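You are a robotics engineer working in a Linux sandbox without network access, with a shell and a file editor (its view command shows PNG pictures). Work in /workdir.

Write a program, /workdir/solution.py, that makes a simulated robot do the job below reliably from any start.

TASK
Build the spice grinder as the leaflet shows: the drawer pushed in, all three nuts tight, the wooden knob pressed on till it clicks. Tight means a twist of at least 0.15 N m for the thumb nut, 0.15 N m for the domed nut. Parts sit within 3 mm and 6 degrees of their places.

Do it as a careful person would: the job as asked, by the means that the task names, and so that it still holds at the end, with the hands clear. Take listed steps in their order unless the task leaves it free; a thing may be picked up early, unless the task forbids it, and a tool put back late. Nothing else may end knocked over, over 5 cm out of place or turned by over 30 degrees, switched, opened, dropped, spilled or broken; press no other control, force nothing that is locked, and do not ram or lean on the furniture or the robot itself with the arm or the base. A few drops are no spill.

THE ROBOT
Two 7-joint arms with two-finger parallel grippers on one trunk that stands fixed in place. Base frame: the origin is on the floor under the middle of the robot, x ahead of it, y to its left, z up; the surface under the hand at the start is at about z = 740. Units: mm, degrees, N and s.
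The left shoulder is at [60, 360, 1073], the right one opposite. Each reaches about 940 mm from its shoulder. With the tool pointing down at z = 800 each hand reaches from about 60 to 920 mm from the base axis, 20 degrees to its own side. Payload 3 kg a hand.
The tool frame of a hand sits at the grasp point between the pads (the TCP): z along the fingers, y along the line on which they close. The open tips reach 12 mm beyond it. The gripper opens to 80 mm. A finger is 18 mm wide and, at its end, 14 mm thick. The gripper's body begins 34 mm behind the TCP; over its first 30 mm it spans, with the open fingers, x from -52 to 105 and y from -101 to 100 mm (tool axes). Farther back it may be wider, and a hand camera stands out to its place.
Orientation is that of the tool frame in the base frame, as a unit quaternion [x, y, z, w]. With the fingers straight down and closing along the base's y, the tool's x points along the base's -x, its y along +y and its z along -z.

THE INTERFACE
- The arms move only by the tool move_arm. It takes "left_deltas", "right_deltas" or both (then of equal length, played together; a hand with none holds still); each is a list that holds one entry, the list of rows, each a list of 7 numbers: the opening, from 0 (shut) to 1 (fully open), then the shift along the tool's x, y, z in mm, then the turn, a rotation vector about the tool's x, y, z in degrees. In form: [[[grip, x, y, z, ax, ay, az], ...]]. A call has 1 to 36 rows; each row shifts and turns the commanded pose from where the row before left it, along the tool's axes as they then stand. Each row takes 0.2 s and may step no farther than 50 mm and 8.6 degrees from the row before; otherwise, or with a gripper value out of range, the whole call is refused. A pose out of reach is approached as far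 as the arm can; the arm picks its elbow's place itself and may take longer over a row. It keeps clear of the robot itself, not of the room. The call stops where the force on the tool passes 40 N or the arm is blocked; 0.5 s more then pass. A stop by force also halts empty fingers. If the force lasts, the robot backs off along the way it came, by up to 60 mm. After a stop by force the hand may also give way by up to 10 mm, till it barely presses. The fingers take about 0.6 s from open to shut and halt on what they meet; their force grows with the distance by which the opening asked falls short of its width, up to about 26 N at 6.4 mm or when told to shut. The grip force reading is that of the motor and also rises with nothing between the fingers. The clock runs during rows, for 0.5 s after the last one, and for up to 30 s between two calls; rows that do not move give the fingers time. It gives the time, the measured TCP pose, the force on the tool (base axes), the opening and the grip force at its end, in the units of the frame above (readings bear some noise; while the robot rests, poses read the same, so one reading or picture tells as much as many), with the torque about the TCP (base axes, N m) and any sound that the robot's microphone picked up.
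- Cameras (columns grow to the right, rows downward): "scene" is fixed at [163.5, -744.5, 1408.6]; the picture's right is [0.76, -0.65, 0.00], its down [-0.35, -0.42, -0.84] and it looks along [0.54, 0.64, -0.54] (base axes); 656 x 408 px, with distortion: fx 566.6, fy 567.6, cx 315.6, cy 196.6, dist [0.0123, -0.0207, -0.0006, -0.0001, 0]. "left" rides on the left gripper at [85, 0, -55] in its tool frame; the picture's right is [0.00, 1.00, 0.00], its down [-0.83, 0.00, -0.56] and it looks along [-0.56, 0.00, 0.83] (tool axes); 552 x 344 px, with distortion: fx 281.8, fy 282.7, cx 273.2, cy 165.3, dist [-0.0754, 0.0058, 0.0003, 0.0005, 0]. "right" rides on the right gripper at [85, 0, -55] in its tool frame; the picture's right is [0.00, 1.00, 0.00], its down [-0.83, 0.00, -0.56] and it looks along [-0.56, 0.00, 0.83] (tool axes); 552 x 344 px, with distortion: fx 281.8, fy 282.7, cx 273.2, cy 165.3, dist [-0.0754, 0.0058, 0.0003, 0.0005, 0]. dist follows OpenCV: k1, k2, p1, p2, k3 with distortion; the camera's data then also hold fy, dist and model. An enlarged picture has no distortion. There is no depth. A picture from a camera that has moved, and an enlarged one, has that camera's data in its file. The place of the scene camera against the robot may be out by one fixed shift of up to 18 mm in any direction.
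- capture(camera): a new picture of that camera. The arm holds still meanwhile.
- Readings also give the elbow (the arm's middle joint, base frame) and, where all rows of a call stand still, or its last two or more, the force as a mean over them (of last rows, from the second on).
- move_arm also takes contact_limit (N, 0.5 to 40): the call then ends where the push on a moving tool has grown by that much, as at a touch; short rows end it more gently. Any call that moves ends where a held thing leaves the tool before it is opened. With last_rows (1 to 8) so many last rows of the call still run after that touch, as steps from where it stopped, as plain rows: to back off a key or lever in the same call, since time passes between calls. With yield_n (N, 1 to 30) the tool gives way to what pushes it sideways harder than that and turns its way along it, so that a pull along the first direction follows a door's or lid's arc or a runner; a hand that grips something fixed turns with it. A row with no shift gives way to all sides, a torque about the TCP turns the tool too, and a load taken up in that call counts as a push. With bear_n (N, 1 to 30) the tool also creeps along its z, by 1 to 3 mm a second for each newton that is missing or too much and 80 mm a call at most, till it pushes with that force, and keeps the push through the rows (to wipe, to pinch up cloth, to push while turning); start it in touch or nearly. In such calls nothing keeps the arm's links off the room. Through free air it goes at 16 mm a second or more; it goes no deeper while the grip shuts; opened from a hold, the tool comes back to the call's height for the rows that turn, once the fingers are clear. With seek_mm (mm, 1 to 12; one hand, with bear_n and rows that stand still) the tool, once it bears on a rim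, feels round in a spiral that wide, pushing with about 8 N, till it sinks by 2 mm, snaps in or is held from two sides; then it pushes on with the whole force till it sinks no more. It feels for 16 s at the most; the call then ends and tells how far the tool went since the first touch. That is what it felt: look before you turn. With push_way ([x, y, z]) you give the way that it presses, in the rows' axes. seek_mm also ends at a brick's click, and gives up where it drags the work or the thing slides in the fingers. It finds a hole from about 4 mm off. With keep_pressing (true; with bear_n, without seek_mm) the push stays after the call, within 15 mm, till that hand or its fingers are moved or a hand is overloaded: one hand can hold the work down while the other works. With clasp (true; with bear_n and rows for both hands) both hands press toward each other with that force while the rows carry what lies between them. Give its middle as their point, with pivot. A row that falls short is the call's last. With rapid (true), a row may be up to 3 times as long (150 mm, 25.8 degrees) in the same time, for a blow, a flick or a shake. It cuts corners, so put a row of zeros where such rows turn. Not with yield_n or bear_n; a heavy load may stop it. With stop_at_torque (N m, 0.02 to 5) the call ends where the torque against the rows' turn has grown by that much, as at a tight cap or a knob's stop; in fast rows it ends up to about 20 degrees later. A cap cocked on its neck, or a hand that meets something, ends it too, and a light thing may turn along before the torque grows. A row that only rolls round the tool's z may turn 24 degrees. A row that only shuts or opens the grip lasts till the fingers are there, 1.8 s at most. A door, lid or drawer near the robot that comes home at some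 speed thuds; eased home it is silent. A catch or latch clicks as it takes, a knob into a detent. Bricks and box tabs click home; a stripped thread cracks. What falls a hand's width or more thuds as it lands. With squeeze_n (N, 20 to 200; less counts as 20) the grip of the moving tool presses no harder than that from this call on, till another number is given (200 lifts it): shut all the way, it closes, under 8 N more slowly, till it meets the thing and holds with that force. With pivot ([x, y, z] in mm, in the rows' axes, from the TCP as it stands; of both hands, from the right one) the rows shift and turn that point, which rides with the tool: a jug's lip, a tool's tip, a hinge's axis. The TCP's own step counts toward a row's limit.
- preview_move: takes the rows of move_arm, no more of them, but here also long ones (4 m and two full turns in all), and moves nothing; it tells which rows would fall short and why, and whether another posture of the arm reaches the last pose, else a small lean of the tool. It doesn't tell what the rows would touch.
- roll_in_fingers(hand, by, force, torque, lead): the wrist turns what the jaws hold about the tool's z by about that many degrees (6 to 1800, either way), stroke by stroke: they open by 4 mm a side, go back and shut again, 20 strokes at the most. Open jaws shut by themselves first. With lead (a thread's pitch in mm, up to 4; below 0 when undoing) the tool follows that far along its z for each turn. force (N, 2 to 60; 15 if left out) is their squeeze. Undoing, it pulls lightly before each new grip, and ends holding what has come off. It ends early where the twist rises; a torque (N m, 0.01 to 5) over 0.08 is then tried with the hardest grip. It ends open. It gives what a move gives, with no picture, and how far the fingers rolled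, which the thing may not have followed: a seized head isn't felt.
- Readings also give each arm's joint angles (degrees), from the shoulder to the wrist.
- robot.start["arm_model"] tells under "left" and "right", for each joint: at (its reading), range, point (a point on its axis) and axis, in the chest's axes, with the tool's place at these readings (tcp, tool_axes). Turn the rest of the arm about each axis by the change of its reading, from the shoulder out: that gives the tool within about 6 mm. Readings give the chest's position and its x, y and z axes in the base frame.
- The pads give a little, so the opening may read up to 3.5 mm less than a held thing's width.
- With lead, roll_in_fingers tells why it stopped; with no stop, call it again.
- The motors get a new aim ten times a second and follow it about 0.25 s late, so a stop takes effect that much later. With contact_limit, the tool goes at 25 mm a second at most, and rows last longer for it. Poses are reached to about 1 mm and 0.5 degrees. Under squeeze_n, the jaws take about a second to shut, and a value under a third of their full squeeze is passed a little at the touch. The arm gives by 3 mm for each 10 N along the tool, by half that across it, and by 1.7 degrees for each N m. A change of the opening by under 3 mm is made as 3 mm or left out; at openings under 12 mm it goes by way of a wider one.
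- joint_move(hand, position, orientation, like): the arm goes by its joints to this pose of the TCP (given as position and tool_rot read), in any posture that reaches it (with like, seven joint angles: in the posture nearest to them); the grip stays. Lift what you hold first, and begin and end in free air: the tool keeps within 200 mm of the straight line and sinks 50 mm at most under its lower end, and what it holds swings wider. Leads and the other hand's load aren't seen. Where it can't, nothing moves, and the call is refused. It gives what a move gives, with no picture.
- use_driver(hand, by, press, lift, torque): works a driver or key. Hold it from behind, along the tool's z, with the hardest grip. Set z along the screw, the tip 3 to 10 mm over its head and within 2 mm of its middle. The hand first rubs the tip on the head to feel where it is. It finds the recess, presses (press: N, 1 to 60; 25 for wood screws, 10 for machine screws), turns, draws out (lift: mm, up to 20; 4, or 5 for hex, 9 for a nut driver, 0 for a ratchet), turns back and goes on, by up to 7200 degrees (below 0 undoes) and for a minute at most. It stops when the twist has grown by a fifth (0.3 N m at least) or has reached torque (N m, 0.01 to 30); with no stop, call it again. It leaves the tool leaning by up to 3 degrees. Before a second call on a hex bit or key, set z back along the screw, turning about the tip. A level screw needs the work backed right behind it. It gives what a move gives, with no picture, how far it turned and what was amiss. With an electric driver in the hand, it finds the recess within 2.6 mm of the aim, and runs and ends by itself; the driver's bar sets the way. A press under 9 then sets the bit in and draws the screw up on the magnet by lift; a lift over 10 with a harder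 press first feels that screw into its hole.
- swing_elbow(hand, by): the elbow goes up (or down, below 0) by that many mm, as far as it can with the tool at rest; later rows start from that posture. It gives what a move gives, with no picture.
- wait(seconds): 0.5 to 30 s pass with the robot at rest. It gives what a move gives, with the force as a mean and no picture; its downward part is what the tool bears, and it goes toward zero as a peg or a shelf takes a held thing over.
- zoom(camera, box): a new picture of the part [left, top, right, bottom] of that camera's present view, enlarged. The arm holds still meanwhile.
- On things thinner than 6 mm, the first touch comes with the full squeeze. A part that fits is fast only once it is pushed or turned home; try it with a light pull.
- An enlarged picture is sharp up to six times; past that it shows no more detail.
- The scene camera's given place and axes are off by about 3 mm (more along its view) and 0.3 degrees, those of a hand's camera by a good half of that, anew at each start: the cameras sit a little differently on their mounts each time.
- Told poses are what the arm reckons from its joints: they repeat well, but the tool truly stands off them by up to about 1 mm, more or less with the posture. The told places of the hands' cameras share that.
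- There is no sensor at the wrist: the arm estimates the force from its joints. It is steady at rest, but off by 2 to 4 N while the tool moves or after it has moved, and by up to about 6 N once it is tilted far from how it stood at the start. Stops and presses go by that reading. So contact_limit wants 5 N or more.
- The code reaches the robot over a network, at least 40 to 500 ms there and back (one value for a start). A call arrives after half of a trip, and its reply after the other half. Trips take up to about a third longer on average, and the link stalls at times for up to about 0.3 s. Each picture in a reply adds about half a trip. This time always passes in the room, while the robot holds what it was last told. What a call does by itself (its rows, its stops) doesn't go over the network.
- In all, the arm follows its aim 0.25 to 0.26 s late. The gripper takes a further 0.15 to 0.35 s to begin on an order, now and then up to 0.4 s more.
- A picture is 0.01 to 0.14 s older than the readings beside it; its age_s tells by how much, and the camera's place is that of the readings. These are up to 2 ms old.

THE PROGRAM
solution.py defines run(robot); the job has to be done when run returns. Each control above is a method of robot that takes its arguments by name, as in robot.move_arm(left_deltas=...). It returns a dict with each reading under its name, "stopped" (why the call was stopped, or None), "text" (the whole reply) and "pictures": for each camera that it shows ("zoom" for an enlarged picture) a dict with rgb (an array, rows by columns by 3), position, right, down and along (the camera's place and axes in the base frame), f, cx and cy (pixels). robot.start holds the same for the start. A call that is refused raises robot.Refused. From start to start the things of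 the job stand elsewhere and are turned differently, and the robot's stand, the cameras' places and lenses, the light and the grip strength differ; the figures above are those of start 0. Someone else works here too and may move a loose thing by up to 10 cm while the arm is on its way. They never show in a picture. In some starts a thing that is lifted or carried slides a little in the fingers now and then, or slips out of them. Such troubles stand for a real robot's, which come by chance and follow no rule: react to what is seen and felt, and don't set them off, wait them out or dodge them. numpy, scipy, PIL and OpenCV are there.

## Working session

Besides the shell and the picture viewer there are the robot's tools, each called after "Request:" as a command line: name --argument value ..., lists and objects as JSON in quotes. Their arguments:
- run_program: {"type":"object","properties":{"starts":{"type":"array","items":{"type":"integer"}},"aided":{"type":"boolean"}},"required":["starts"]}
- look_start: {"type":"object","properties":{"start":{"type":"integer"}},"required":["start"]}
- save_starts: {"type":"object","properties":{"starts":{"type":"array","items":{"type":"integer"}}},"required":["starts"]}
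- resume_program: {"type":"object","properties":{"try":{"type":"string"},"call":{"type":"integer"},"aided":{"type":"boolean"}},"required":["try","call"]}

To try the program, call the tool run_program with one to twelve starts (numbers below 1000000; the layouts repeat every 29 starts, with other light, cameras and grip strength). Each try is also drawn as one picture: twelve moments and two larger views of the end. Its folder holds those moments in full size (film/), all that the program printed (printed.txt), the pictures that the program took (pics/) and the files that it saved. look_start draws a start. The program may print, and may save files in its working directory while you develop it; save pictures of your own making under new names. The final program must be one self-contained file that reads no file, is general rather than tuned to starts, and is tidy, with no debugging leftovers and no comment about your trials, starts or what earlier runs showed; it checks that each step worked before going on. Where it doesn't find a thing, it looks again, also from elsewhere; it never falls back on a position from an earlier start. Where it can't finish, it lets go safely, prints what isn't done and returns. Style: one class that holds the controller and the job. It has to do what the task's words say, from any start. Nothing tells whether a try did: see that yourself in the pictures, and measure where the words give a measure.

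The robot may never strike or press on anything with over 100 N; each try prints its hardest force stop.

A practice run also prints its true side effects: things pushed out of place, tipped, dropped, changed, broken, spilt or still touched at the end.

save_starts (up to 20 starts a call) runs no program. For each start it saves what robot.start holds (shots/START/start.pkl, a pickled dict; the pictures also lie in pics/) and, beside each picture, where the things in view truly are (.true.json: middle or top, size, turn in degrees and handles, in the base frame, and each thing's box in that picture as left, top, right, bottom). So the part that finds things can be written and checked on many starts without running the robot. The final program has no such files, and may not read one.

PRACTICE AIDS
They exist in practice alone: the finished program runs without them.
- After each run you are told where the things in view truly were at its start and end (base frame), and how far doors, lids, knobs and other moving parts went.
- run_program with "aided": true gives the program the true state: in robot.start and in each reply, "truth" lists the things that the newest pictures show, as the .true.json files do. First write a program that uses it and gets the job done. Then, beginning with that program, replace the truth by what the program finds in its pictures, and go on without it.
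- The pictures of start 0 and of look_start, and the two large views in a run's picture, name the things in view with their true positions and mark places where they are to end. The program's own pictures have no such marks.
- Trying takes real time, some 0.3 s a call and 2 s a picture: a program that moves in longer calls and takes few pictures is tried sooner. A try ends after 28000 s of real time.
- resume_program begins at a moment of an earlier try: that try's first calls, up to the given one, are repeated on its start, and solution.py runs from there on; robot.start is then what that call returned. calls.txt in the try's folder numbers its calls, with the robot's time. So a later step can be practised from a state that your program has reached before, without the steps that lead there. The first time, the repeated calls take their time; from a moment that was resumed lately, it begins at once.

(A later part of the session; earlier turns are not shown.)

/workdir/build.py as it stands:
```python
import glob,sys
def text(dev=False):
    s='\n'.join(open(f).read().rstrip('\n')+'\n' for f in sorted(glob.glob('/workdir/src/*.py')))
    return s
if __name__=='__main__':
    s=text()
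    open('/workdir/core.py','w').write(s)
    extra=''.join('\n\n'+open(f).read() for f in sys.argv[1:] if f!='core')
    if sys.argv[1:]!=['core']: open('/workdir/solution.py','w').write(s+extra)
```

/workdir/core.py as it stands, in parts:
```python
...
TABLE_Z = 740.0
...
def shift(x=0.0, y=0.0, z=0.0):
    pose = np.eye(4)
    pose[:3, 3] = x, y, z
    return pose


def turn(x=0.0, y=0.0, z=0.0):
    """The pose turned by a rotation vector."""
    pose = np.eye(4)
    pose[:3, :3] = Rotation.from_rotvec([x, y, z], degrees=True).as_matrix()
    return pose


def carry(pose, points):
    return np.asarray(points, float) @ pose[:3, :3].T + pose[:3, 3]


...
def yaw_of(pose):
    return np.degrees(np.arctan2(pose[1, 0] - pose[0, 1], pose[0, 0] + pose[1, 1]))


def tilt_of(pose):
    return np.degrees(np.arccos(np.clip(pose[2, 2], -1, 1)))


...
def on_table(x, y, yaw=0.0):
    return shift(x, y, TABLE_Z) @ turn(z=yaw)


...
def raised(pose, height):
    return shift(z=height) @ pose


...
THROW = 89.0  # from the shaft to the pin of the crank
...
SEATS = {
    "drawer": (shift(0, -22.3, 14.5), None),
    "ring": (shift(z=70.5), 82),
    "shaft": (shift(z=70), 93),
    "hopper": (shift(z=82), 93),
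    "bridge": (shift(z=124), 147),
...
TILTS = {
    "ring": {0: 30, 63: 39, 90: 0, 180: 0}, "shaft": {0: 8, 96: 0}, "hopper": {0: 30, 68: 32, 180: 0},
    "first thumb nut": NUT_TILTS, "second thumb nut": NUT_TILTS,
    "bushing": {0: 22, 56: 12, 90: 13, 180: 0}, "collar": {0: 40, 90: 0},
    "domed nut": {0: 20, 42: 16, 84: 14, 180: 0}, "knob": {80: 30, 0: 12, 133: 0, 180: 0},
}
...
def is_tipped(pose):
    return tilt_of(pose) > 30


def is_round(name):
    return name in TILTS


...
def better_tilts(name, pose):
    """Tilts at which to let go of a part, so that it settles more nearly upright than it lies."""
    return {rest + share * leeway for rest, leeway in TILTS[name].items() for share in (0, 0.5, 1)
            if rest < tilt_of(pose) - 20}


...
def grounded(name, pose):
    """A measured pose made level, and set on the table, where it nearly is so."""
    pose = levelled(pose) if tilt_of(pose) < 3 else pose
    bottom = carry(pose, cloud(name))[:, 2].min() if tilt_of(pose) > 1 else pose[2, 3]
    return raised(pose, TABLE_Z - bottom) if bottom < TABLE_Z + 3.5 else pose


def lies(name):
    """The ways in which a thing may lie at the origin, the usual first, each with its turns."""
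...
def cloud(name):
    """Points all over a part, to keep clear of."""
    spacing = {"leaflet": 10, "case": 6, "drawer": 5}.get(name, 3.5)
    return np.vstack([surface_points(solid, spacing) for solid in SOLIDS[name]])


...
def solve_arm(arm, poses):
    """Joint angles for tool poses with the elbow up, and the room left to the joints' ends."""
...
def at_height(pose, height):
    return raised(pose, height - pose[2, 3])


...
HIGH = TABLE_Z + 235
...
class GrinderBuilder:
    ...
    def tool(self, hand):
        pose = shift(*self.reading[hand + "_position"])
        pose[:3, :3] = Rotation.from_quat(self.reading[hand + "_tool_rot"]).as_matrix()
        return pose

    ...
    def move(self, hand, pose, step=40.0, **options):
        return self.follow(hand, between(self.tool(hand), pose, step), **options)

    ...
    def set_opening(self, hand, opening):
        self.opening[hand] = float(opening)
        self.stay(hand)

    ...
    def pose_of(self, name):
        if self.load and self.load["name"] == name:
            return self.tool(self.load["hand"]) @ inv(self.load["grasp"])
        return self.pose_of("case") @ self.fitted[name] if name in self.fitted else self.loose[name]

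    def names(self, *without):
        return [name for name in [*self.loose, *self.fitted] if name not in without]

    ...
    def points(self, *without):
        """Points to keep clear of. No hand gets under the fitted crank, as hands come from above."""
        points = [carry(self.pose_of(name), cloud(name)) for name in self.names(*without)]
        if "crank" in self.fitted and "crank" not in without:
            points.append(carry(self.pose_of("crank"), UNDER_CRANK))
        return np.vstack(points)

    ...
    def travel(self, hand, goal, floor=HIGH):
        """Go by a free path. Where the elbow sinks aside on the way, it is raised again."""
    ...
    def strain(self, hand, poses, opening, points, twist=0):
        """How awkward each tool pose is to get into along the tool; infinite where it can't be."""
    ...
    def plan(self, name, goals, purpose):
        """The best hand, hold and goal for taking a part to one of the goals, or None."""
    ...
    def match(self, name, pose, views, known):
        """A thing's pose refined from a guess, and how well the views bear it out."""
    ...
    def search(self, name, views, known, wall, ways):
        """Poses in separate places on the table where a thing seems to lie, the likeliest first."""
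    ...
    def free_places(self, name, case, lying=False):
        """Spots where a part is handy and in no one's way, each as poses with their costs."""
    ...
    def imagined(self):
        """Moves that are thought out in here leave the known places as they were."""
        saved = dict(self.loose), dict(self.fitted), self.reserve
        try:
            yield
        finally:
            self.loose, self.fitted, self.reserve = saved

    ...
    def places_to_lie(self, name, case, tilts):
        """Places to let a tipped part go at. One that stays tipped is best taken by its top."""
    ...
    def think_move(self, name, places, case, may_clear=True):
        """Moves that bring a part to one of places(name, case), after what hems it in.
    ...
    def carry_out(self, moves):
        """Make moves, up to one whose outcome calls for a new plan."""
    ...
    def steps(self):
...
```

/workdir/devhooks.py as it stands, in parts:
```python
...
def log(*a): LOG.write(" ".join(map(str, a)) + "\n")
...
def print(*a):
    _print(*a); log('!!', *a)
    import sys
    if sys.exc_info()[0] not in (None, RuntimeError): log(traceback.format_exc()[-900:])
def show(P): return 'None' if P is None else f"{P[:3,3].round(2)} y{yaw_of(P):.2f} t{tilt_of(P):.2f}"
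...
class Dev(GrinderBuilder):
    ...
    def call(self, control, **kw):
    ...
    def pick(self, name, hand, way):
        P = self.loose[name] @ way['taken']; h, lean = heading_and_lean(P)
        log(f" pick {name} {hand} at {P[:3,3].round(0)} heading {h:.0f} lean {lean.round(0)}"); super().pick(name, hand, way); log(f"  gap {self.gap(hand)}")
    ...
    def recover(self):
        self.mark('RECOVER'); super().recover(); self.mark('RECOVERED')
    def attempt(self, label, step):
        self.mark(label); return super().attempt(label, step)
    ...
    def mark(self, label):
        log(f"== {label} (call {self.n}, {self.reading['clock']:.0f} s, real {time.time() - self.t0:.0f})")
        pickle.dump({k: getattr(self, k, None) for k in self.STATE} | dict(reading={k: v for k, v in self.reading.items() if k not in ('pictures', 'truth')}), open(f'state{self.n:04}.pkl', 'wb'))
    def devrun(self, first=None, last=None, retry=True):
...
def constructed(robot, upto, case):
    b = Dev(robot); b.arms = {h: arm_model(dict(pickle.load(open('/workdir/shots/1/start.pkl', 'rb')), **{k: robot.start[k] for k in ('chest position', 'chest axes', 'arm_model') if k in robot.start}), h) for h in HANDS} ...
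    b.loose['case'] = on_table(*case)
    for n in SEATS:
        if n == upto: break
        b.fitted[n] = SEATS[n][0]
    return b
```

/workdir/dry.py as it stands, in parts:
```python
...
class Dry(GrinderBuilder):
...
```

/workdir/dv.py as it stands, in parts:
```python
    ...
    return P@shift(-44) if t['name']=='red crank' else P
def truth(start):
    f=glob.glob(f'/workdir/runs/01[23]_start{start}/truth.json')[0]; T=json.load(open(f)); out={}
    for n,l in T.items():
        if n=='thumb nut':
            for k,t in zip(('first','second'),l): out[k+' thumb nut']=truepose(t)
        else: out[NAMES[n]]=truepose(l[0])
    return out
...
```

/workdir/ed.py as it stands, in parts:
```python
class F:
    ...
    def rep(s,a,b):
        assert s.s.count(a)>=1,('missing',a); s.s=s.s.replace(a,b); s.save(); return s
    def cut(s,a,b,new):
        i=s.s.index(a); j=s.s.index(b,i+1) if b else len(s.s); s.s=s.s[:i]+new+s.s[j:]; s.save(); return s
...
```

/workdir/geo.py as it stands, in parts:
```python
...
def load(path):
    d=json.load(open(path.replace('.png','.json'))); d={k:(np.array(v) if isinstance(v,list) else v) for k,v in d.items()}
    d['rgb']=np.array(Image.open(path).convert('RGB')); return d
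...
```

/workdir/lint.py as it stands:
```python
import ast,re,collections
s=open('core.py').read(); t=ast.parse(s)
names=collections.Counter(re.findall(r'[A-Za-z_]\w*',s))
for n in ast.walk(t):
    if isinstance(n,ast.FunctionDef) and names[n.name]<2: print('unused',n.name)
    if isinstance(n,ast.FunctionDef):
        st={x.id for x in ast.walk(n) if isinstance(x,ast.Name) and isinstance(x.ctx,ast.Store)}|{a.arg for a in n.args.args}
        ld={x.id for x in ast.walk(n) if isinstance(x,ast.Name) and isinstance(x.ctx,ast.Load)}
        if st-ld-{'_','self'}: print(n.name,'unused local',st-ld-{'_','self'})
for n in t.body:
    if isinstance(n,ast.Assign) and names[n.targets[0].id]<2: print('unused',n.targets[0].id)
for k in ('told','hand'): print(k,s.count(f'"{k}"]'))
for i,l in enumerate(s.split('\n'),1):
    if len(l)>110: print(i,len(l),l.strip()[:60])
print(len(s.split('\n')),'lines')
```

```bash
cd /workdir && cat > t66.py <<'E'
import glob,re,collections,os,pickle,numpy as np
from dv import *
runs=[r for r in sorted(glob.glob('runs/0[3-7]*')) if os.path.exists(r+'/log.txt')]
for r in runs:
    L=open(r+'/log.txt').read().split('\n')
    for i,l in enumerate(L):
        m=re.match(r'!! .*?: the (.*?) slipped',l)
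        if m:
            name=m[1]
            prev=[x for x in L[max(0,i-3):i] if x.strip().startswith('#')]
            p=re.search(r'p\[(.*?)\]',prev[-1]) if prev else None
            rec=[re.search(r'call (\d+)',x)[1] for x in L[i:i+60] if x.startswith('== RECOVERED')]
            if not p or not rec: print(r[5:],name,'?'); continue
            try: S=pickle.load(open(f'{r}/state{int(rec[0]):04}.pkl','rb'))
            except Exception: continue
            p=np.array(eval(p[1])); c=S['loose']['case'][:2,3]; P=S['loose'].get(name)
            print(r[5:],name[:8],'z',round(p[2]-740),'dcase',round(norm(p[:2]-c)),'->', 'seat' if P is None else f"rolled {norm(P[:2,3]-p[:2]):.0f} h{P[2,3]-740:.0f} t{tilt_of(P):.0f} dcase {norm(P[:2,3]-c):.0f}")
E
OMP_NUM_THREADS=1 python t66.py
```

```text
034_start0 hopper ?
034_start8 drawer ?
034_start8 collar z 36 dcase 239 -> rolled 1 h-0 t0 dcase 239
034_start8 crank ?
035_start2 second t z 34 dcase 207 -> rolled 25 h-0 t0 dcase 228
035_start6 drawer z 55 dcase 209 -> rolled 69 h-1 t0 dcase 227
035_start6 first th z 67 dcase 172 -> rolled 23 h-1 t0 dcase 190
035_start7 bushing z 40 dcase 235 -> rolled 54 h-1 t0 dcase 191
035_start7 ring z 45 dcase 316 -> rolled 56 h-0 t0 dcase 372
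035_start7 crank z 198 dcase 1 -> rolled 255 h-4 t0 dcase 255
035_start8 bushing z 44 dcase 210 -> rolled 38 h0 t0 dcase 182
035_start9 collar z 90 dcase 145 -> rolled 14 h11 t179 dcase 158
038_start8 ring z 45 dcase 361 -> rolled 27 h0 t0 dcase 366
038_start9 ring z 85 dcase 144 -> rolled 40 h0 t0 dcase 183
038_start9 domed nu z 103 dcase 176 -> rolled 22 h5 t42 dcase 186
039_start11 knob z 49 dcase 323 -> rolled 134 h11 t80 dcase 449
039_start11 knob z 40 dcase 445 -> rolled 20 h0 t0 dcase 432
039_start16 ring z 60 dcase 263 -> rolled 23 h0 t0 dcase 241
039_start16 bridge z 42 dcase 221 -> rolled 44 h10 t8 dcase 258
041_start0 bushing z 117 dcase 162 -> rolled 28 h0 t0 dcase 189
041_start11 bushing z 41 dcase 375 -> rolled 17 h0 t0 dcase 358
041_start11 ring z 115 dcase 412 -> rolled 69 h22 t179 dcase 430
041_start16 ring z 44 dcase 262 -> rolled 1 h0 t0 dcase 262
041_start16 second t z 47 dcase 228 -> rolled 42 h12 t91 dcase 196
044_start10 second t z 57 dcase 169 -> rolled 1 h0 t0 dcase 170
044_start10 shaft z 50 dcase 180 -> rolled 77 h14 t95 dcase 191
046_start31 drawer z 65 dcase 203 -> rolled 78 h0 t0 dcase 255
046_start31 ring z 181 dcase 116 -> rolled 26 h0 t0 dcase 133
046_start31 crank z 34 dcase 304 -> rolled 4 h0 t0 dcase 305
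046_start34 second thumb nut ?
046_start41 drawer z 69 dcase 302 -> rolled 90 h0 t0 dcase 386
046_start41 hopper z 56 dcase 345 -> rolled 48 h0 t0 dcase 313
046_start42 shaft z 94 dcase 200 -> rolled 56 h0 t0 dcase 189
046_start44 crank z 45 dcase 243 -> rolled 125 h0 t0 dcase 206
050_start30 ring z 38 dcase 374 -> rolled 4 h0 t0 dcase 377
050_start33 bushing z 129 dcase 117 -> rolled 63 h15 t179 dcase 180
050_start43 bushing z 38 dcase 290 -> rolled 1 h0 t0 dcase 290
050_start47 drawer z 130 dcase 201 -> rolled 36 h0 t0 dcase 165
050_start58 bridge z 44 dcase 216 -> rolled 29 h10 t0 dcase 244
060_start62 drawer z 56 dcase 438 -> rolled 91 h0 t0 dcase 394
060_start62 knob z 45 dcase 325 -> rolled 26 h11 t79 dcase 350
060_start69 first th z 32 dcase 367 -> rolled 26 h0 t0 dcase 341
066_start102 second t z 124 dcase 152 -> rolled 39 h15 t176 dcase 189
066_start102 second t z 35 dcase 172 -> rolled 25 h0 t0 dcase 179
066_start77 first th z 45 dcase 394 -> rolled 44 h0 t0 dcase 434
066_start77 crank z 32 dcase 349 -> rolled 2 h0 t0 dcase 347
066_start94 bushing z 42 dcase 179 -> rolled 75 h15 t179 dcase 114
066_start94 ring z 55 dcase 201 -> rolled 43 h0 t0 dcase 244
066_start99 second t z 127 dcase 171 -> rolled 99 h12 t89 dcase 267
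068_start101 first th z 61 dcase 139 -> rolled 62 h0 t0 dcase 78
068_start103 ring z 44 dcase 262 -> rolled 2 h0 t0 dcase 261
068_start103 second t z 57 dcase 230 -> rolled 34 h0 t0 dcase 259
070_start121 drawer z 117 dcase 177 -> rolled 29 h0 t0 dcase 191
070_start121 first th z 61 dcase 173 -> rolled 3 h0 t3 dcase 174
070_start121 first th z 39 dcase 174 -> rolled 2 h0 t0 dcase 173
070_start124 bushing z 44 dcase 164 -> rolled 25 h0 t0 dcase 152
070_start125 drawer z 64 dcase 316 -> rolled 75 h0 t0 dcase 243
070_start125 drawer z 54 dcase 266 -> rolled 3 h0 t0 dcase 263
070_start125 collar z 61 dcase 145 -> rolled 30 h0 t0 dcase 155
070_start125 knob z 46 dcase 190 -> rolled 21 h11 t79 dcase 177
070_start126 drawer z 56 dcase 244 -> rolled 54 h0 t0 dcase 242
070_start126 ring z 47 dcase 177 -> rolled 11 h0 t0 dcase 168
070_start128 domed nu z 39 dcase 240 -> rolled 57 h19 t178 dcase 296
070_start128 domed nu z 39 dcase 285 -> rolled 54 h13 t85 dcase 233
070_start93 first th z 95 dcase 161 -> rolled 49 h14 t178 dcase 198
072_start21 ring z 56 dcase 227 -> rolled 44 h0 t0 dcase 264
072_start21 knob z 40 dcase 278 -> rolled 34 h11 t79 dcase 285
```

```bash
cd /workdir && cat ed.py && cat > /tmp/e.py <<'E'
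import sys; sys.path.insert(0,'/workdir')
from ed import F
F('25').rep('''# Parts that line up with jaws''','''# As (tilt, roll): how the crank comes to rest, and how it may be let go to fall flat.
CRANK_LIES = ((0, 0), (2, 90), (2, -90), (-9, 180))
CRANK_RELEASES = [(sign * tilt, sign * roll) for tilt, roll in ((0, 20), (0, 40), (45, 0), (60, 0))
                  for sign in (1, -1)]
# Parts that line up with jaws''').rep('''def basic_holds(name):''','''def may_tip(name):
    return is_round(name) or name == "crank"


def basic_holds(name, tipped):''').rep('''    arm = [(shift(x, 0, 13.7)''','''    if tipped:
        ends = [(shift(x, 0, 1) @ turn(z=a), width, False)
                for x, width in ((0, 22), (THROW + 2, 15.5)) for a in both_ways]
        return ends + [(shift(THROW, 0, 20.5) @ turn(x=roll) @ turn(z=a), 8.4, False)
                       for roll in (-90, 90) for a in (-90, 90)]
    arm = [(shift(x, 0, 13.7)''').rep('basic_holds(name), pitches','basic_holds(name, tipped), pitches').cut('def better_tilts','def grounded','''def better_lies(name, pose):
    """Poses in which to let go of a part, so that it settles more nearly upright than it lies."""
    if name == "crank":
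        return [resting(name, *lie) for lie in CRANK_RELEASES]
    tilts = {rest + share * leeway for rest, leeway in TILTS[name].items() for share in (0, 0.5, 1)
             if rest < tilt_of(pose) - 20}
    return [resting(name, tilt) for tilt in tilts]


def settled(name, pose):
    """How a part that is let go in a pose comes to lie; a round one is tipped about its y."""
    if tilt_of(pose) < 1:
        return pose
    if name == "crank":
        return on_table(*carry(pose, (THROW / 2, 0, 0))[:2], yaw_of(pose)) @ shift(-THROW / 2)
    rest = max(tilt for tilt in TILTS[name] if tilt < tilt_of(pose) + 8)
    lie = pose @ turn(y=rest - tilt_of(pose))
    return raised(lie, TABLE_Z - carry(lie, cloud(name))[:, 2].min() if rest else TABLE_Z - lie[2, 3])


def resting(name, tilt, roll=0):
    """The pose of a part that lies with its middle over the origin, tipped about its y and x."""
    lie = turn(y=tilt) @ turn(x=roll)
    x, y, z = carry(lie, cloud(name)).T
    return shift(-(x.min() + x.max()) / 2, -(y.min() + y.max()) / 2, -z.min()) @ lie


''').rep('''    heights = (10, 0) if''','''    if name == "crank":
        return [(resting(name, *lie), range(0, 360, 8)) for lie in CRANK_LIES]
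    heights = (10, 0) if''')
F('60').rep('''        for roomy in (True, False):
            courses = self.courses(hand, goal, floor, 14 if roomy else 4)''','''        for roomy, least in dict.fromkeys([(True, floor), (False, floor), (False, 0)]):
            courses = self.courses(hand, goal, least, 14 if roomy else 4)''').rep(
'''Failing a roomy one, it may pass close by things, and through the wrist's stretched posture.''','''Failing a roomy one, it may pass close by things, through the wrist's stretched posture,
        and at last below the floor that was asked for.''').rep('''middle) if is_round(name) else self.loose[name]''','''middle) if may_tip(name) else self.loose[name]''').rep(
'''every way in which a round part may lie''','''every way in which a part may lie''').rep('''        for lie, yaw in [(lie, yaw) for lie, yaws in lies(name) for yaw in yaws]:
''','''        along = np.degrees(np.arctan2(*self.loose[name][1::-1, 0])) + np.array([0, 180])
        for lie, yaw in [(lie, yaw) for lie, yaws in lies(name) for yaw in (yaws if is_round(name) else along)]:
''')
F('70').rep('''        self.travel(hand, at_height(before, HIGH))
''','''        above = np.linspace(at_height(before, HIGH), before, 5)
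        above = above[np.argmax(np.minimum(solve_arm(self.arms[hand], above)[1], 4))]
        self.travel(hand, above, floor=above[2, 3])
''').rep('''        return [[(on_table(*spots[k, :2], yaw) @ shift(*-middle), costs[k]) for yaw in yaws]
                for k in chosen]''','''        origin = np.eye(4) if lying else shift(*-middle)
        return [[(on_table(*spots[k, :2], yaw) @ origin, costs[k]) for yaw in yaws] for k in chosen]''').rep('''def places_to_lie(self, name, case, tilts):''','''def places_to_lie(self, name, case, ways):''').rep('''        for spot, tilt in itertools.product(self.free_places(name, case, True)[:5], tilts):
            lie = resting(name, tilt)
            rest = tilt_of(settled(name, lie))
''','''        for spot, lie in itertools.product(self.free_places(name, case, True)[:5], ways):
            tilt, rest = tilt_of(lie), tilt_of(settled(name, lie))
''').rep('''            for tilts, purpose in ((better_tilts(name, pose), "move"), ([tilt_of(pose)], "fetch")
                                   ) if is_round(name) and is_tipped(pose) else ():
                choice = choice or self.plan(name, self.places_to_lie(name, case, tilts), purpose)
''','''            for ways, purpose in ((better_lies(name, pose), "move"), ([resting(name, tilt_of(pose))], "fetch")
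                                  ) if may_tip(name) and is_tipped(pose) else ():
                choice = choice or self.plan(name, self.places_to_lie(name, case, ways), purpose)
''').rep('''            if is_round(name) and is_tipped(self.pose_of(name)):
                places += self.places_to_lie(name, self.loose["case"], TILTS[name])''','''            if may_tip(name) and is_tipped(self.pose_of(name)):
                places += self.places_to_lie(name, self.loose["case"], [lie for lie, _ in lies(name)])''').rep('name in self.loose and is_round(name) and','name in self.loose and may_tip(name) and')
E
python /tmp/e.py && export OMP_NUM_THREADS=1 && python -c "import dv" && python lint.py; grep -n "better_tilts\|resting(" src/* | cut -c1-170
```

```text
class F:
    def __init__(s,name): import glob; s.p=glob.glob(f'/workdir/src/{name}*')[0] if name[0].isdigit() else name; s.s=open(s.p).read()
    def rep(s,a,b):
        assert s.s.count(a)>=1,('missing',a); s.s=s.s.replace(a,b); s.save(); return s
    def cut(s,a,b,new):
        i=s.s.index(a); j=s.s.index(b,i+1) if b else len(s.s); s.s=s.s[:i]+new+s.s[j:]; s.save(); return s
    def save(s): open(s.p,'w').write(s.s)
unused __init__
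told 0
hand 13
1436 112 for lie, yaw in [(lie, yaw) for lie, yaws in lies(name) for 
2444 lines
src/25_holds.py:166:        return [resting(name, *lie) for lie in CRANK_RELEASES]
src/25_holds.py:169:    return [resting(name, tilt) for tilt in tilts]
src/25_holds.py:183:def resting(name, tilt, roll=0):
src/25_holds.py:203:        return [(resting(name, tilt), range(0, 360 if tilt % 180 else 1, step)) for tilt in TILTS[name]]
src/25_holds.py:205:        return [(resting(name, *lie), range(0, 360, 8)) for lie in CRANK_LIES]
src/70_job.py:201:            for ways, purpose in ((better_lies(name, pose), "move"), ([resting(name, tilt_of(pose))], "fetch")
```

```bash
cd /workdir && export OMP_NUM_THREADS=1 && python - <<'E'
from ed import F
F('60').rep('''        along = np.degrees(np.arctan2(*self.loose[name][1::-1, 0])) + np.array([0, 180])
        for lie, yaw in [(lie, yaw) for lie, yaws in lies(name) for yaw in (yaws if is_round(name) else along)]:
''','''        ways, along = lies(name), np.degrees(np.arctan2(*self.loose[name][1::-1, 0]))
        if not is_round(name):
            ways = [(lie, (along, along + 180)) for lie, _ in ways]
        for lie, yaw in [(lie, yaw) for lie, yaws in ways for yaw in yaws]:
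''')
F('dv.py').rep('''def truth(start):
''','''def truth(start):
    if start>=20:
        d=[d for d in sorted(glob.glob('/workdir/runs/0[7-9]*_start*')) if int(d.split('start')[1])%29==start and os.path.exists(d+'/log.txt') and open(d+'/log.txt').read().startswith('== find')][0]
        n=int(__import__('re').search(r'== case \\(call (\\d+)',open(d+'/log.txt').read())[1])
        return dict(pickle.load(open(f'{d}/state{n:04}.pkl','rb'))['loose'])
''')
E
cat > dry4.py <<'E'
# moved / dropped parts, whole step. usage: dry4.py seed names(comma or all) reps layouts...
from dry import *
import copy
def trial(st,seed,names,reps):
    rng=np.random.default_rng(seed*100+st); b=Dry(st,truth(st)); tot=bad=0
    for label,step in b.steps():
        if label in SEATS and (names=='all' or label in names.split(',')):
            for kind in (('moved','dropped') if names=='all' else ('dropped',))*reps:
                c=copy.copy(b); c.__dict__={k:(copy.deepcopy(v) if k!='robot' else v) for k,v in b.__dict__.items()}; c.notes=[]
                P=c.loose[label]; pts=c.points(label)
                for _ in range(200):
                    a=rng.uniform(0,360)
                    if kind=='moved': Q=shift(*carry(turn(z=a),(rng.uniform(30,100),0,0)))@P; Q=grounded(label,raised(Q,-10)) if label=='bridge' else Q
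                    else:
                        f=rng.uniform(0,1)**2; mid=c.loose['case'][:2,3]*(1-f)+P[:2,3]*f+rng.normal(0,60,2)
                        L=lies(label); Q=on_table(*mid,a)@L[rng.integers(len(L)) if may_tip(label) else -1][0]
                    own=carry(Q,cloud(label))
                    if 370<own[:,0].min() and own[:,0].max()<930 and np.abs(own[:,1]).max()<560 and cKDTree(pts[pts[:,2]<TABLE_Z+100,:2]).query(own[:,:2])[0].min()>5: break
                else: continue
                c.loose[label]=Q; t=time.time(); tot+=1
                try: dict(c.steps())[label](); res='ok'
                except RuntimeError as e: res='FAIL '+str(e); bad+=1; pickle.dump((st,label,Q,dict(b.loose),dict(b.fitted)),open(f'/tmp/fail_{st}_{seed}_{label[:6].strip()}_{tot}.pkl','wb'))
                if res!='ok' or names!='all':
                    print(' ',st,tot,label,kind,Q[:2,3].round(),f"t{tilt_of(Q):.0f} case",b.loose['case'][:2,3].round(),round(yaw_of(b.loose['case'])),res,f'{time.time()-t:.0f}s',*c.notes,flush=True)
        if names!='all' and label==names.split(',')[-1]: break
        step()
    print(st,'bad',bad,'of',tot,flush=True)
for st in sys.argv[4:]: trial(int(st),int(sys.argv[1]),sys.argv[2],int(sys.argv[3]))
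E
python -c "import dv"; (python dry.py 20 21 23 > o1.txt 2>&1 &) ; timeout 550 python dry4.py 1 crank 8 23 3; cat o1.txt
```

```text
  23 1 crank dropped [ 572. -123.] t0 case [660. -20.] -165 ok 6s crank:r>[429, -49]@-45 crank:r
  23 2 crank dropped [482.  32.] t0 case [660. -20.] -165 ok 0s crank:l
  23 3 crank dropped [ 551. -119.] t90 case [660. -20.] -165 ok 6s crank:r[2, 0]>[494, -167]@135 crank:r
  23 4 crank dropped [ 538. -162.] t171 case [660. -20.] -165 FAIL there is no free path for the left hand 34s PUSH:r148>[607, 178] crank:l[0, -21]>[533, -87]@-135 crank:l
  23 5 crank dropped [665.  82.] t90 case [660. -20.] -165 ok 5s crank:l>[694, 193]@135 crank:l
  23 6 crank dropped [ 649. -157.] t90 case [660. -20.] -165 ok 49s PUSH:r148>[607, 178] crank:r[2, 20]>[624, -85]@180 crank:r
  23 7 crank dropped [ 520. -193.] t171 case [660. -20.] -165 ok 125s DRAG:l20>[0, 50] crank:l[0, -21]>[453, -67]@-135 crank:r
  23 8 crank dropped [ 459. -177.] t90 case [660. -20.] -165 ok 25s PUSH:r148>[607, 178] crank:r[-2, 0]>[433, -146]@-45 crank:r
23 bad 1 of 8
  3 1 crank dropped [530. -11.] t90 case [700. -20.] -150 ok 23s PUSH:r148>[658, 54] crank:r[-2, -20]>[472, 10]@-135 crank:l
  3 2 crank dropped [654.  78.] t90 case [700. -20.] -150 ok 45s DRAG:l55>[0, 50] crank:l[2, 20]>[566, 173]@45 crank:l
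  3 3 crank dropped [618. 101.] t171 case [700. -20.] -150 ok 89s DRAG:l20>[0, 100] crank:l[0, -21]>[613, 213]@-135 crank:l
  3 4 crank dropped [546.  38.] t0 case [700. -20.] -150 ok 0s crank:l
20 OK 36s 406 crank:r>[496, -300]@0 case:l>[640, 60]@-15 drawer:l[0, -20]>[441, -441]@-135 bridge:r[6, 0]>[580, -440]@0 knob:l>[458, 0]t80 knob:r[0, -20]>[440, 0]
21 OK 37s 363 case:l>[660, 20]@165 drawer:l[0, -20]>[541, 440]@-105 shaft:l[0, -30]>[740, 160] bushing:r[0, 30]>[480, -100] knob:r>[536, -111]t80 knob:r[0, -20]>[500, -160]
23 OK 20s 330 case:r>[660, -20]@-165 ring:l[0, -30]>[740, 180] domed nut:r[0, 30]>[600, -220] knob:r[0, -20]>[540, -300]
```

```bash
cd /workdir && cat > e1.py <<'E'
def run(robot):
    b=constructed(robot,'crank',(663,-21,-152)); b.mark('A'); b.wanted='crank'
    b.recover(); log(show(b.loose['crank']), b.truth.get('crank')); b.devrun('crank','crank')
E
python build.py devhooks.py e1.py
```

```text
(no output)
```

Request:
resume_program --try "071_start23" --call 674 --aided true

```text
start 23: the program ran to its end; ended at 1488 s after 129 calls; force stops 0; side effects: none; picture: runs/074_start23/film.png
truly, at the start (base frame, mm): spice grinder case middle [690.0, 0.0, 813.0], turned -90.0 degrees; grinder drawer middle [629.0, 146.0, 762.0], turned -81.0 degrees; grinding ring middle [857.0, 74.0, 751.0], turned 3.0 degrees; cone shaft middle [790.0, 281.0, 791.0], turned -83.0 degrees; copper hopper middle [485.0, -19.0, 761.0], turned 121.0 degrees; iron bridge middle [765.0, -273.0, 754.0], turned -82.0 degrees; white bushing middle [639.0, -174.0, 747.0], turned -157.0 degrees; notched collar middle [419.0, -128.0, 744.0], turned 157.0 degrees; red crank middle [542.0, -207.0, 752.0], turned -85.0 degrees;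 thumb nut middle [594.0, -242.0, 747.0], turned -134.0 degrees; thumb nut middle [369.0, -187.0, 747.0], turned 114.0 degrees; domed nut middle [708.0, -152.0, 749.0], turned 9.0 degrees; wooden knob middle [551.0, -311.0, 754.0], turned -172.0 degrees; grinder parts rest middle [737.0, -277.0, 745.0], turned -82.0 degrees; leaflet middle [956.0, -280.0, 873.0], turned -89.0 degrees
truly, at the end (base frame, mm): spice grinder case middle [663.0, -21.0, 813.0], turned -152.0 degrees; grinder drawer middle [653.0, -2.0, 776.0], turned -152.0 degrees; grinding ring middle [663.0, -22.0, 821.0], turned -15.0 degrees; cone shaft middle [664.0, -22.0, 861.0], turned -106.0 degrees; copper hopper middle [663.0, -22.0, 843.0], turned 118.0 degrees; iron bridge middle [663.0, -21.0, 868.0], turned -153.0 degrees; white bushing middle [664.0, -21.0, 873.0], turned 162.0 degrees; notched collar middle [664.0, -22.0, 885.0], turned 147.0 degrees; red crank middle [651.0, -64.0, 897.0], turned -106.0 degrees; thumb nut middle [716.0, 7.0, 879.0], turned 128.0 degrees; thumb nut middle [610.0, -49.0, 879.0], turned -146.0 degrees; domed nut middle [708.0, -152.0, 749.0], turned 9.0 degrees; wooden knob middle [551.0, -311.0, 754.0], turned -172.0 degrees; grinder parts rest middle [737.0, -277.0, 745.0], turned -82.0 degrees; leaflet middle [956.0, -280.0, 873.0], turned -89.0 degrees
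crank: the crank slipped out of the fingers
```

```bash
cd /workdir && sed 's/moved(tool).*true-err/err/' runs/074_start23/log.txt | cut -c1-260
```

```text
== A (call 0, 1250 s, real 504)
== RECOVER (call 0, 1250 s, real 504)
   #23 1299s r {'by': 12.83608319105042} p[557.7, -147.1, 974.4] F[0.8, 2.6, -1.7] gap 79.7  
   #25 1302s r {'by': 18.866749780017244} p[399.9, -219.2, 975.2] F[0.3, 2.1, 0.2] gap 79.7  
  see #21 crank: OK q0.67 c0.67 [ 411.91 -100.75  750.96] y7.05 t89.97 err [ 0.35 -1.48 -1.25] yaw 11.0 tilt 90
  see #31 knob: OK q0.63 c0.73 [ 533.7  -312.7   751.17] y8.00 t80.04 err [0.75 0.82 0.37] yaw -172.0 tilt 80
  see #39 domed nut: OK q0.76 c0.54 [ 708.75 -152.58  738.69] y-0.05 t0.20 err [ 0.75 -0.61 -0.91] yaw 9.0 tilt 0
 survey {'case': (663.0, -22.0, -152), 'leafle': (958.0, -280.0, -88), 'rest': (736.0, -278.0, 98), 'crank': (412.0, -101.0, 8), 'knob': (534.0, -313.0, 8), 'domed ': (709.0, -153.0, 0)}
  see #46 crank: OK q0.67 c0.68 [412.35 -99.6  751.13] y7.14 t90.16 err [ 0.8  -0.32 -1.05] yaw 11.0 tilt 90
== RECOVERED (call 49, 1348 s, real 571)
[412.57 -99.93 751.22] y8.64 t90.32 [{'name': 'red crank', 'centre': [457.0, -104.0, 750.0], 'size': [110.0, 22.0, 25.0], 'yaw': 11.0, 'tilt': 90, 'foot_top_z': [737.0, 763.0]}]
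== crank (call 49, 1348 s, real 571)
 pick crank right at [ 504. -104.  757.] heading 100 lean [ -2. -20.  -0.]
  see #54 crank: OK q0.80 c0.60 [411.89 -98.64 750.77] y8.83 t89.13 err [ 0.42  1.2  -0.45] yaw 11.0 tilt 90
   #56 1361s r {'contact_limit': 10} p[503.4, -102.3, 756.9] F[-0.3, 0.7, 0.1] gap 25.9  
  gap 6.8
 put down [471.86 -50.2  743.7 ] y-135.00 t20.00
   #61 1369s r {} p[413.8, -256.7, 785.3] F[1.6, 3.6, -0.6] gap 0.0 stopped in row 5 (right hand): the held thing left the tool; the commanded pose is now the 
!! crank: the crank slipped out of the fingers
== RECOVER (call 61, 1369 s, real 582)
   #65 1376s r {'by': 14.506915900979948} p[436.6, -371.3, 975.1] F[0.6, 1.5, -0.1] gap 79.9  
   #67 1379s r {'by': 11.999915298507858} p[449.2, -514.5, 1122.6] F[0.9, 1.9, -1.5] gap 79.9  
  see #89 crank: OK q0.81 c0.73 [ 394.01 -146.43  740.26] y-52.06 t0.72 err [ 1.21 -1.18  0.29] yaw -52.0 tilt 0
 survey {'case': (662.0, -22.0, -152), 'leafle': (957.0, -279.0, -88), 'rest': (736.0, -278.0, 98), 'knob': (534.0, -314.0, 7), 'domed ': (708.0, -153.0, 0), 'crank': (394.0, -147.0, -52)}
  see #97 crank: OK q0.80 c0.73 [ 393.49 -146.23  740.14] y-52.01 t0.77 err [ 0.72 -0.97  0.11] yaw -52.0 tilt 0
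== RECOVERED (call 101, 1436 s, real 616)
 pick crank right at [ 394. -146.  754.] heading 128 lean [-0. -0. -0.]
  see #106 crank: OK q0.77 c0.69 [ 394.69 -146.46  742.  ] y-51.86 t0.44 err [ 1.8  -1.    2.83] yaw -52.0 tilt 0
   #108 1446s r {'contact_limit': 10} p[395.2, -146.3, 753.5] F[-0.4, 2.0, 0.3] gap 39.1  
  gap 21.8
  see #115 case: OK q0.87 c0.50 [663.87 -22.1  740.61] y-152.41 t0.04 err [ 0.92 -1.08  1.11] yaw -152.0 tilt 0
  see #116 crank: OK q0.64 c0.77 [663.37 -21.72 922.19] y-109.49 t0.32 err [-0.36 -1.25  0.47] yaw -110.0 tilt 1
  see #117 shaft: FAIL q0.00 c0.00 [663.92 -22.08 810.61] y-152.41 t0.04 err [ 0.95 -1.06  1.11] yaw -85.0 tilt 0
   #120 1461s r {'contact_limit': 6} p[664.1, -22.5, 913.4] F[-0.1, 0.8, 0.8] gap 21.8 stopped in row 8 (right hand): the force on the tool changed by as much as was asked; the  
   #121 1467s r {'bear_n': 5} p[664.1, -22.2, 913.4] F[-1.7, 0.7, 5.1] gap 21.8  
   #122 1474s r {'bear_n': 5} p[664.3, -22.1, 913.3] F[-0.4, 1.9, 3.6] gap 21.8  
   #123 1478s r {'bear_n': 5} p[664.0, -22.7, 904.4] F[0.1, 1.5, 4.5] gap 21.8  
   #124 1483s r {'bear_n': 5} p[663.9, -22.5, 904.4] F[0.8, 3.0, 4.5] gap 21.8  
  see #127 case: OK q0.85 c0.50 [664.21 -22.16 740.52] y-152.35 t0.04 err [ 1.21 -1.11  1.02] yaw -152.0 tilt 0
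  see #128 crank: OK q0.62 c0.85 [663.14 -22.43 896.33] y-106.01 t12.56 err [-0.39 -2.34  1.97] yaw -106.0 tilt 12
  sighted crank True [  1.12  -0.17 155.81] y46.34 t12.59
== end (call 128, 1487 s, real 668)
AUDIT drawe [-0.1, 0.8, -1.0] t0 y0; ring [0.5, 0.9, -0.5] t0; shaft [-0.4, 1.4, -0.5] t0; hoppe [0.5, 0.9, -0.0] t0; bridg [0.0, 0.0, -0.0] t0; bushi [-0.9, 0.5, -0.5] t0; colla [-0.4, 1.4, -0.5] t0; crank [-13.2, 32.3, -5.5] t12 y46; thumb [0.1, 0.2, -0.0] t
```

```bash
cd /workdir && cat > e3.py <<'E'
def run(robot):
    b=Dev(robot); rng=np.random.default_rng(int(abs(robot.start['left_position'][0])*100)%9973)
    b.attempt('find',b.survey)
    def state():
        b.call('capture',camera='scene'); t=b.truth['crank'][0]; return f"true {t['centre']} yaw {t['yaw']} tilt {t['tilt']} | seen {show(b.loose['crank'])}"
    def toss():
        case=b.loose['case']; b.loose['crank']
        places=[(P@shift(44)@resting('crank',0,0),c+rng.uniform(0,6)) for spot in b.free_places('crank',case)[:6] for P,c in spot if P[0,3]>470 and c<6]
        places=[(P@shift(44)@resting('crank',0,0),c+rng.uniform(0,6)) for spot in b.free_places('crank',case)[:6] for P,c in spot] if not places else places
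        hand,way,goal=b.plan('crank',places,'fit'); b.pick('crank',hand,way)
        mode=rng.integers(2)
        for _ in range(50):
            roll=rng.choice([-1,1])*(rng.uniform(60,75) if mode else rng.uniform(100,115))
            T=raised(goal@shift(44)@turn(z=rng.uniform(-90,90))@turn(x=roll)@shift(-44),110 if mode else 125)@way['grasp']
            if b.strain(hand,[T],40,b.points('crank'))[0]<np.inf: break
        b.travel(hand,T,floor=0); b.set_opening(hand,60); b.load=None; del b.loose['crank']; b.wanted='crank'
        b.move(hand,raised(b.tool(hand),80)); log('TOSS',roll)
    def right():
        for _ in range(4):
            log('STATE',state())
            if not is_tipped(b.loose['crank']): return
            try:
                with b.imagined(): moves=b.think_move('crank',b.places_aside,b.loose['case'])
            except RuntimeError: log('UNPLANNABLE'); raise SystemExit
            b.carry_out(moves)
        raise RuntimeError('still tipped')
    try:
        for k in range(4):
            if not b.attempt('toss',toss): return
            if not b.attempt('recover',b.recover): return
            if not b.attempt('right',right): return
    except SystemExit: pass
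E
python build.py devhooks.py e3.py
```

```text
(no output)
```

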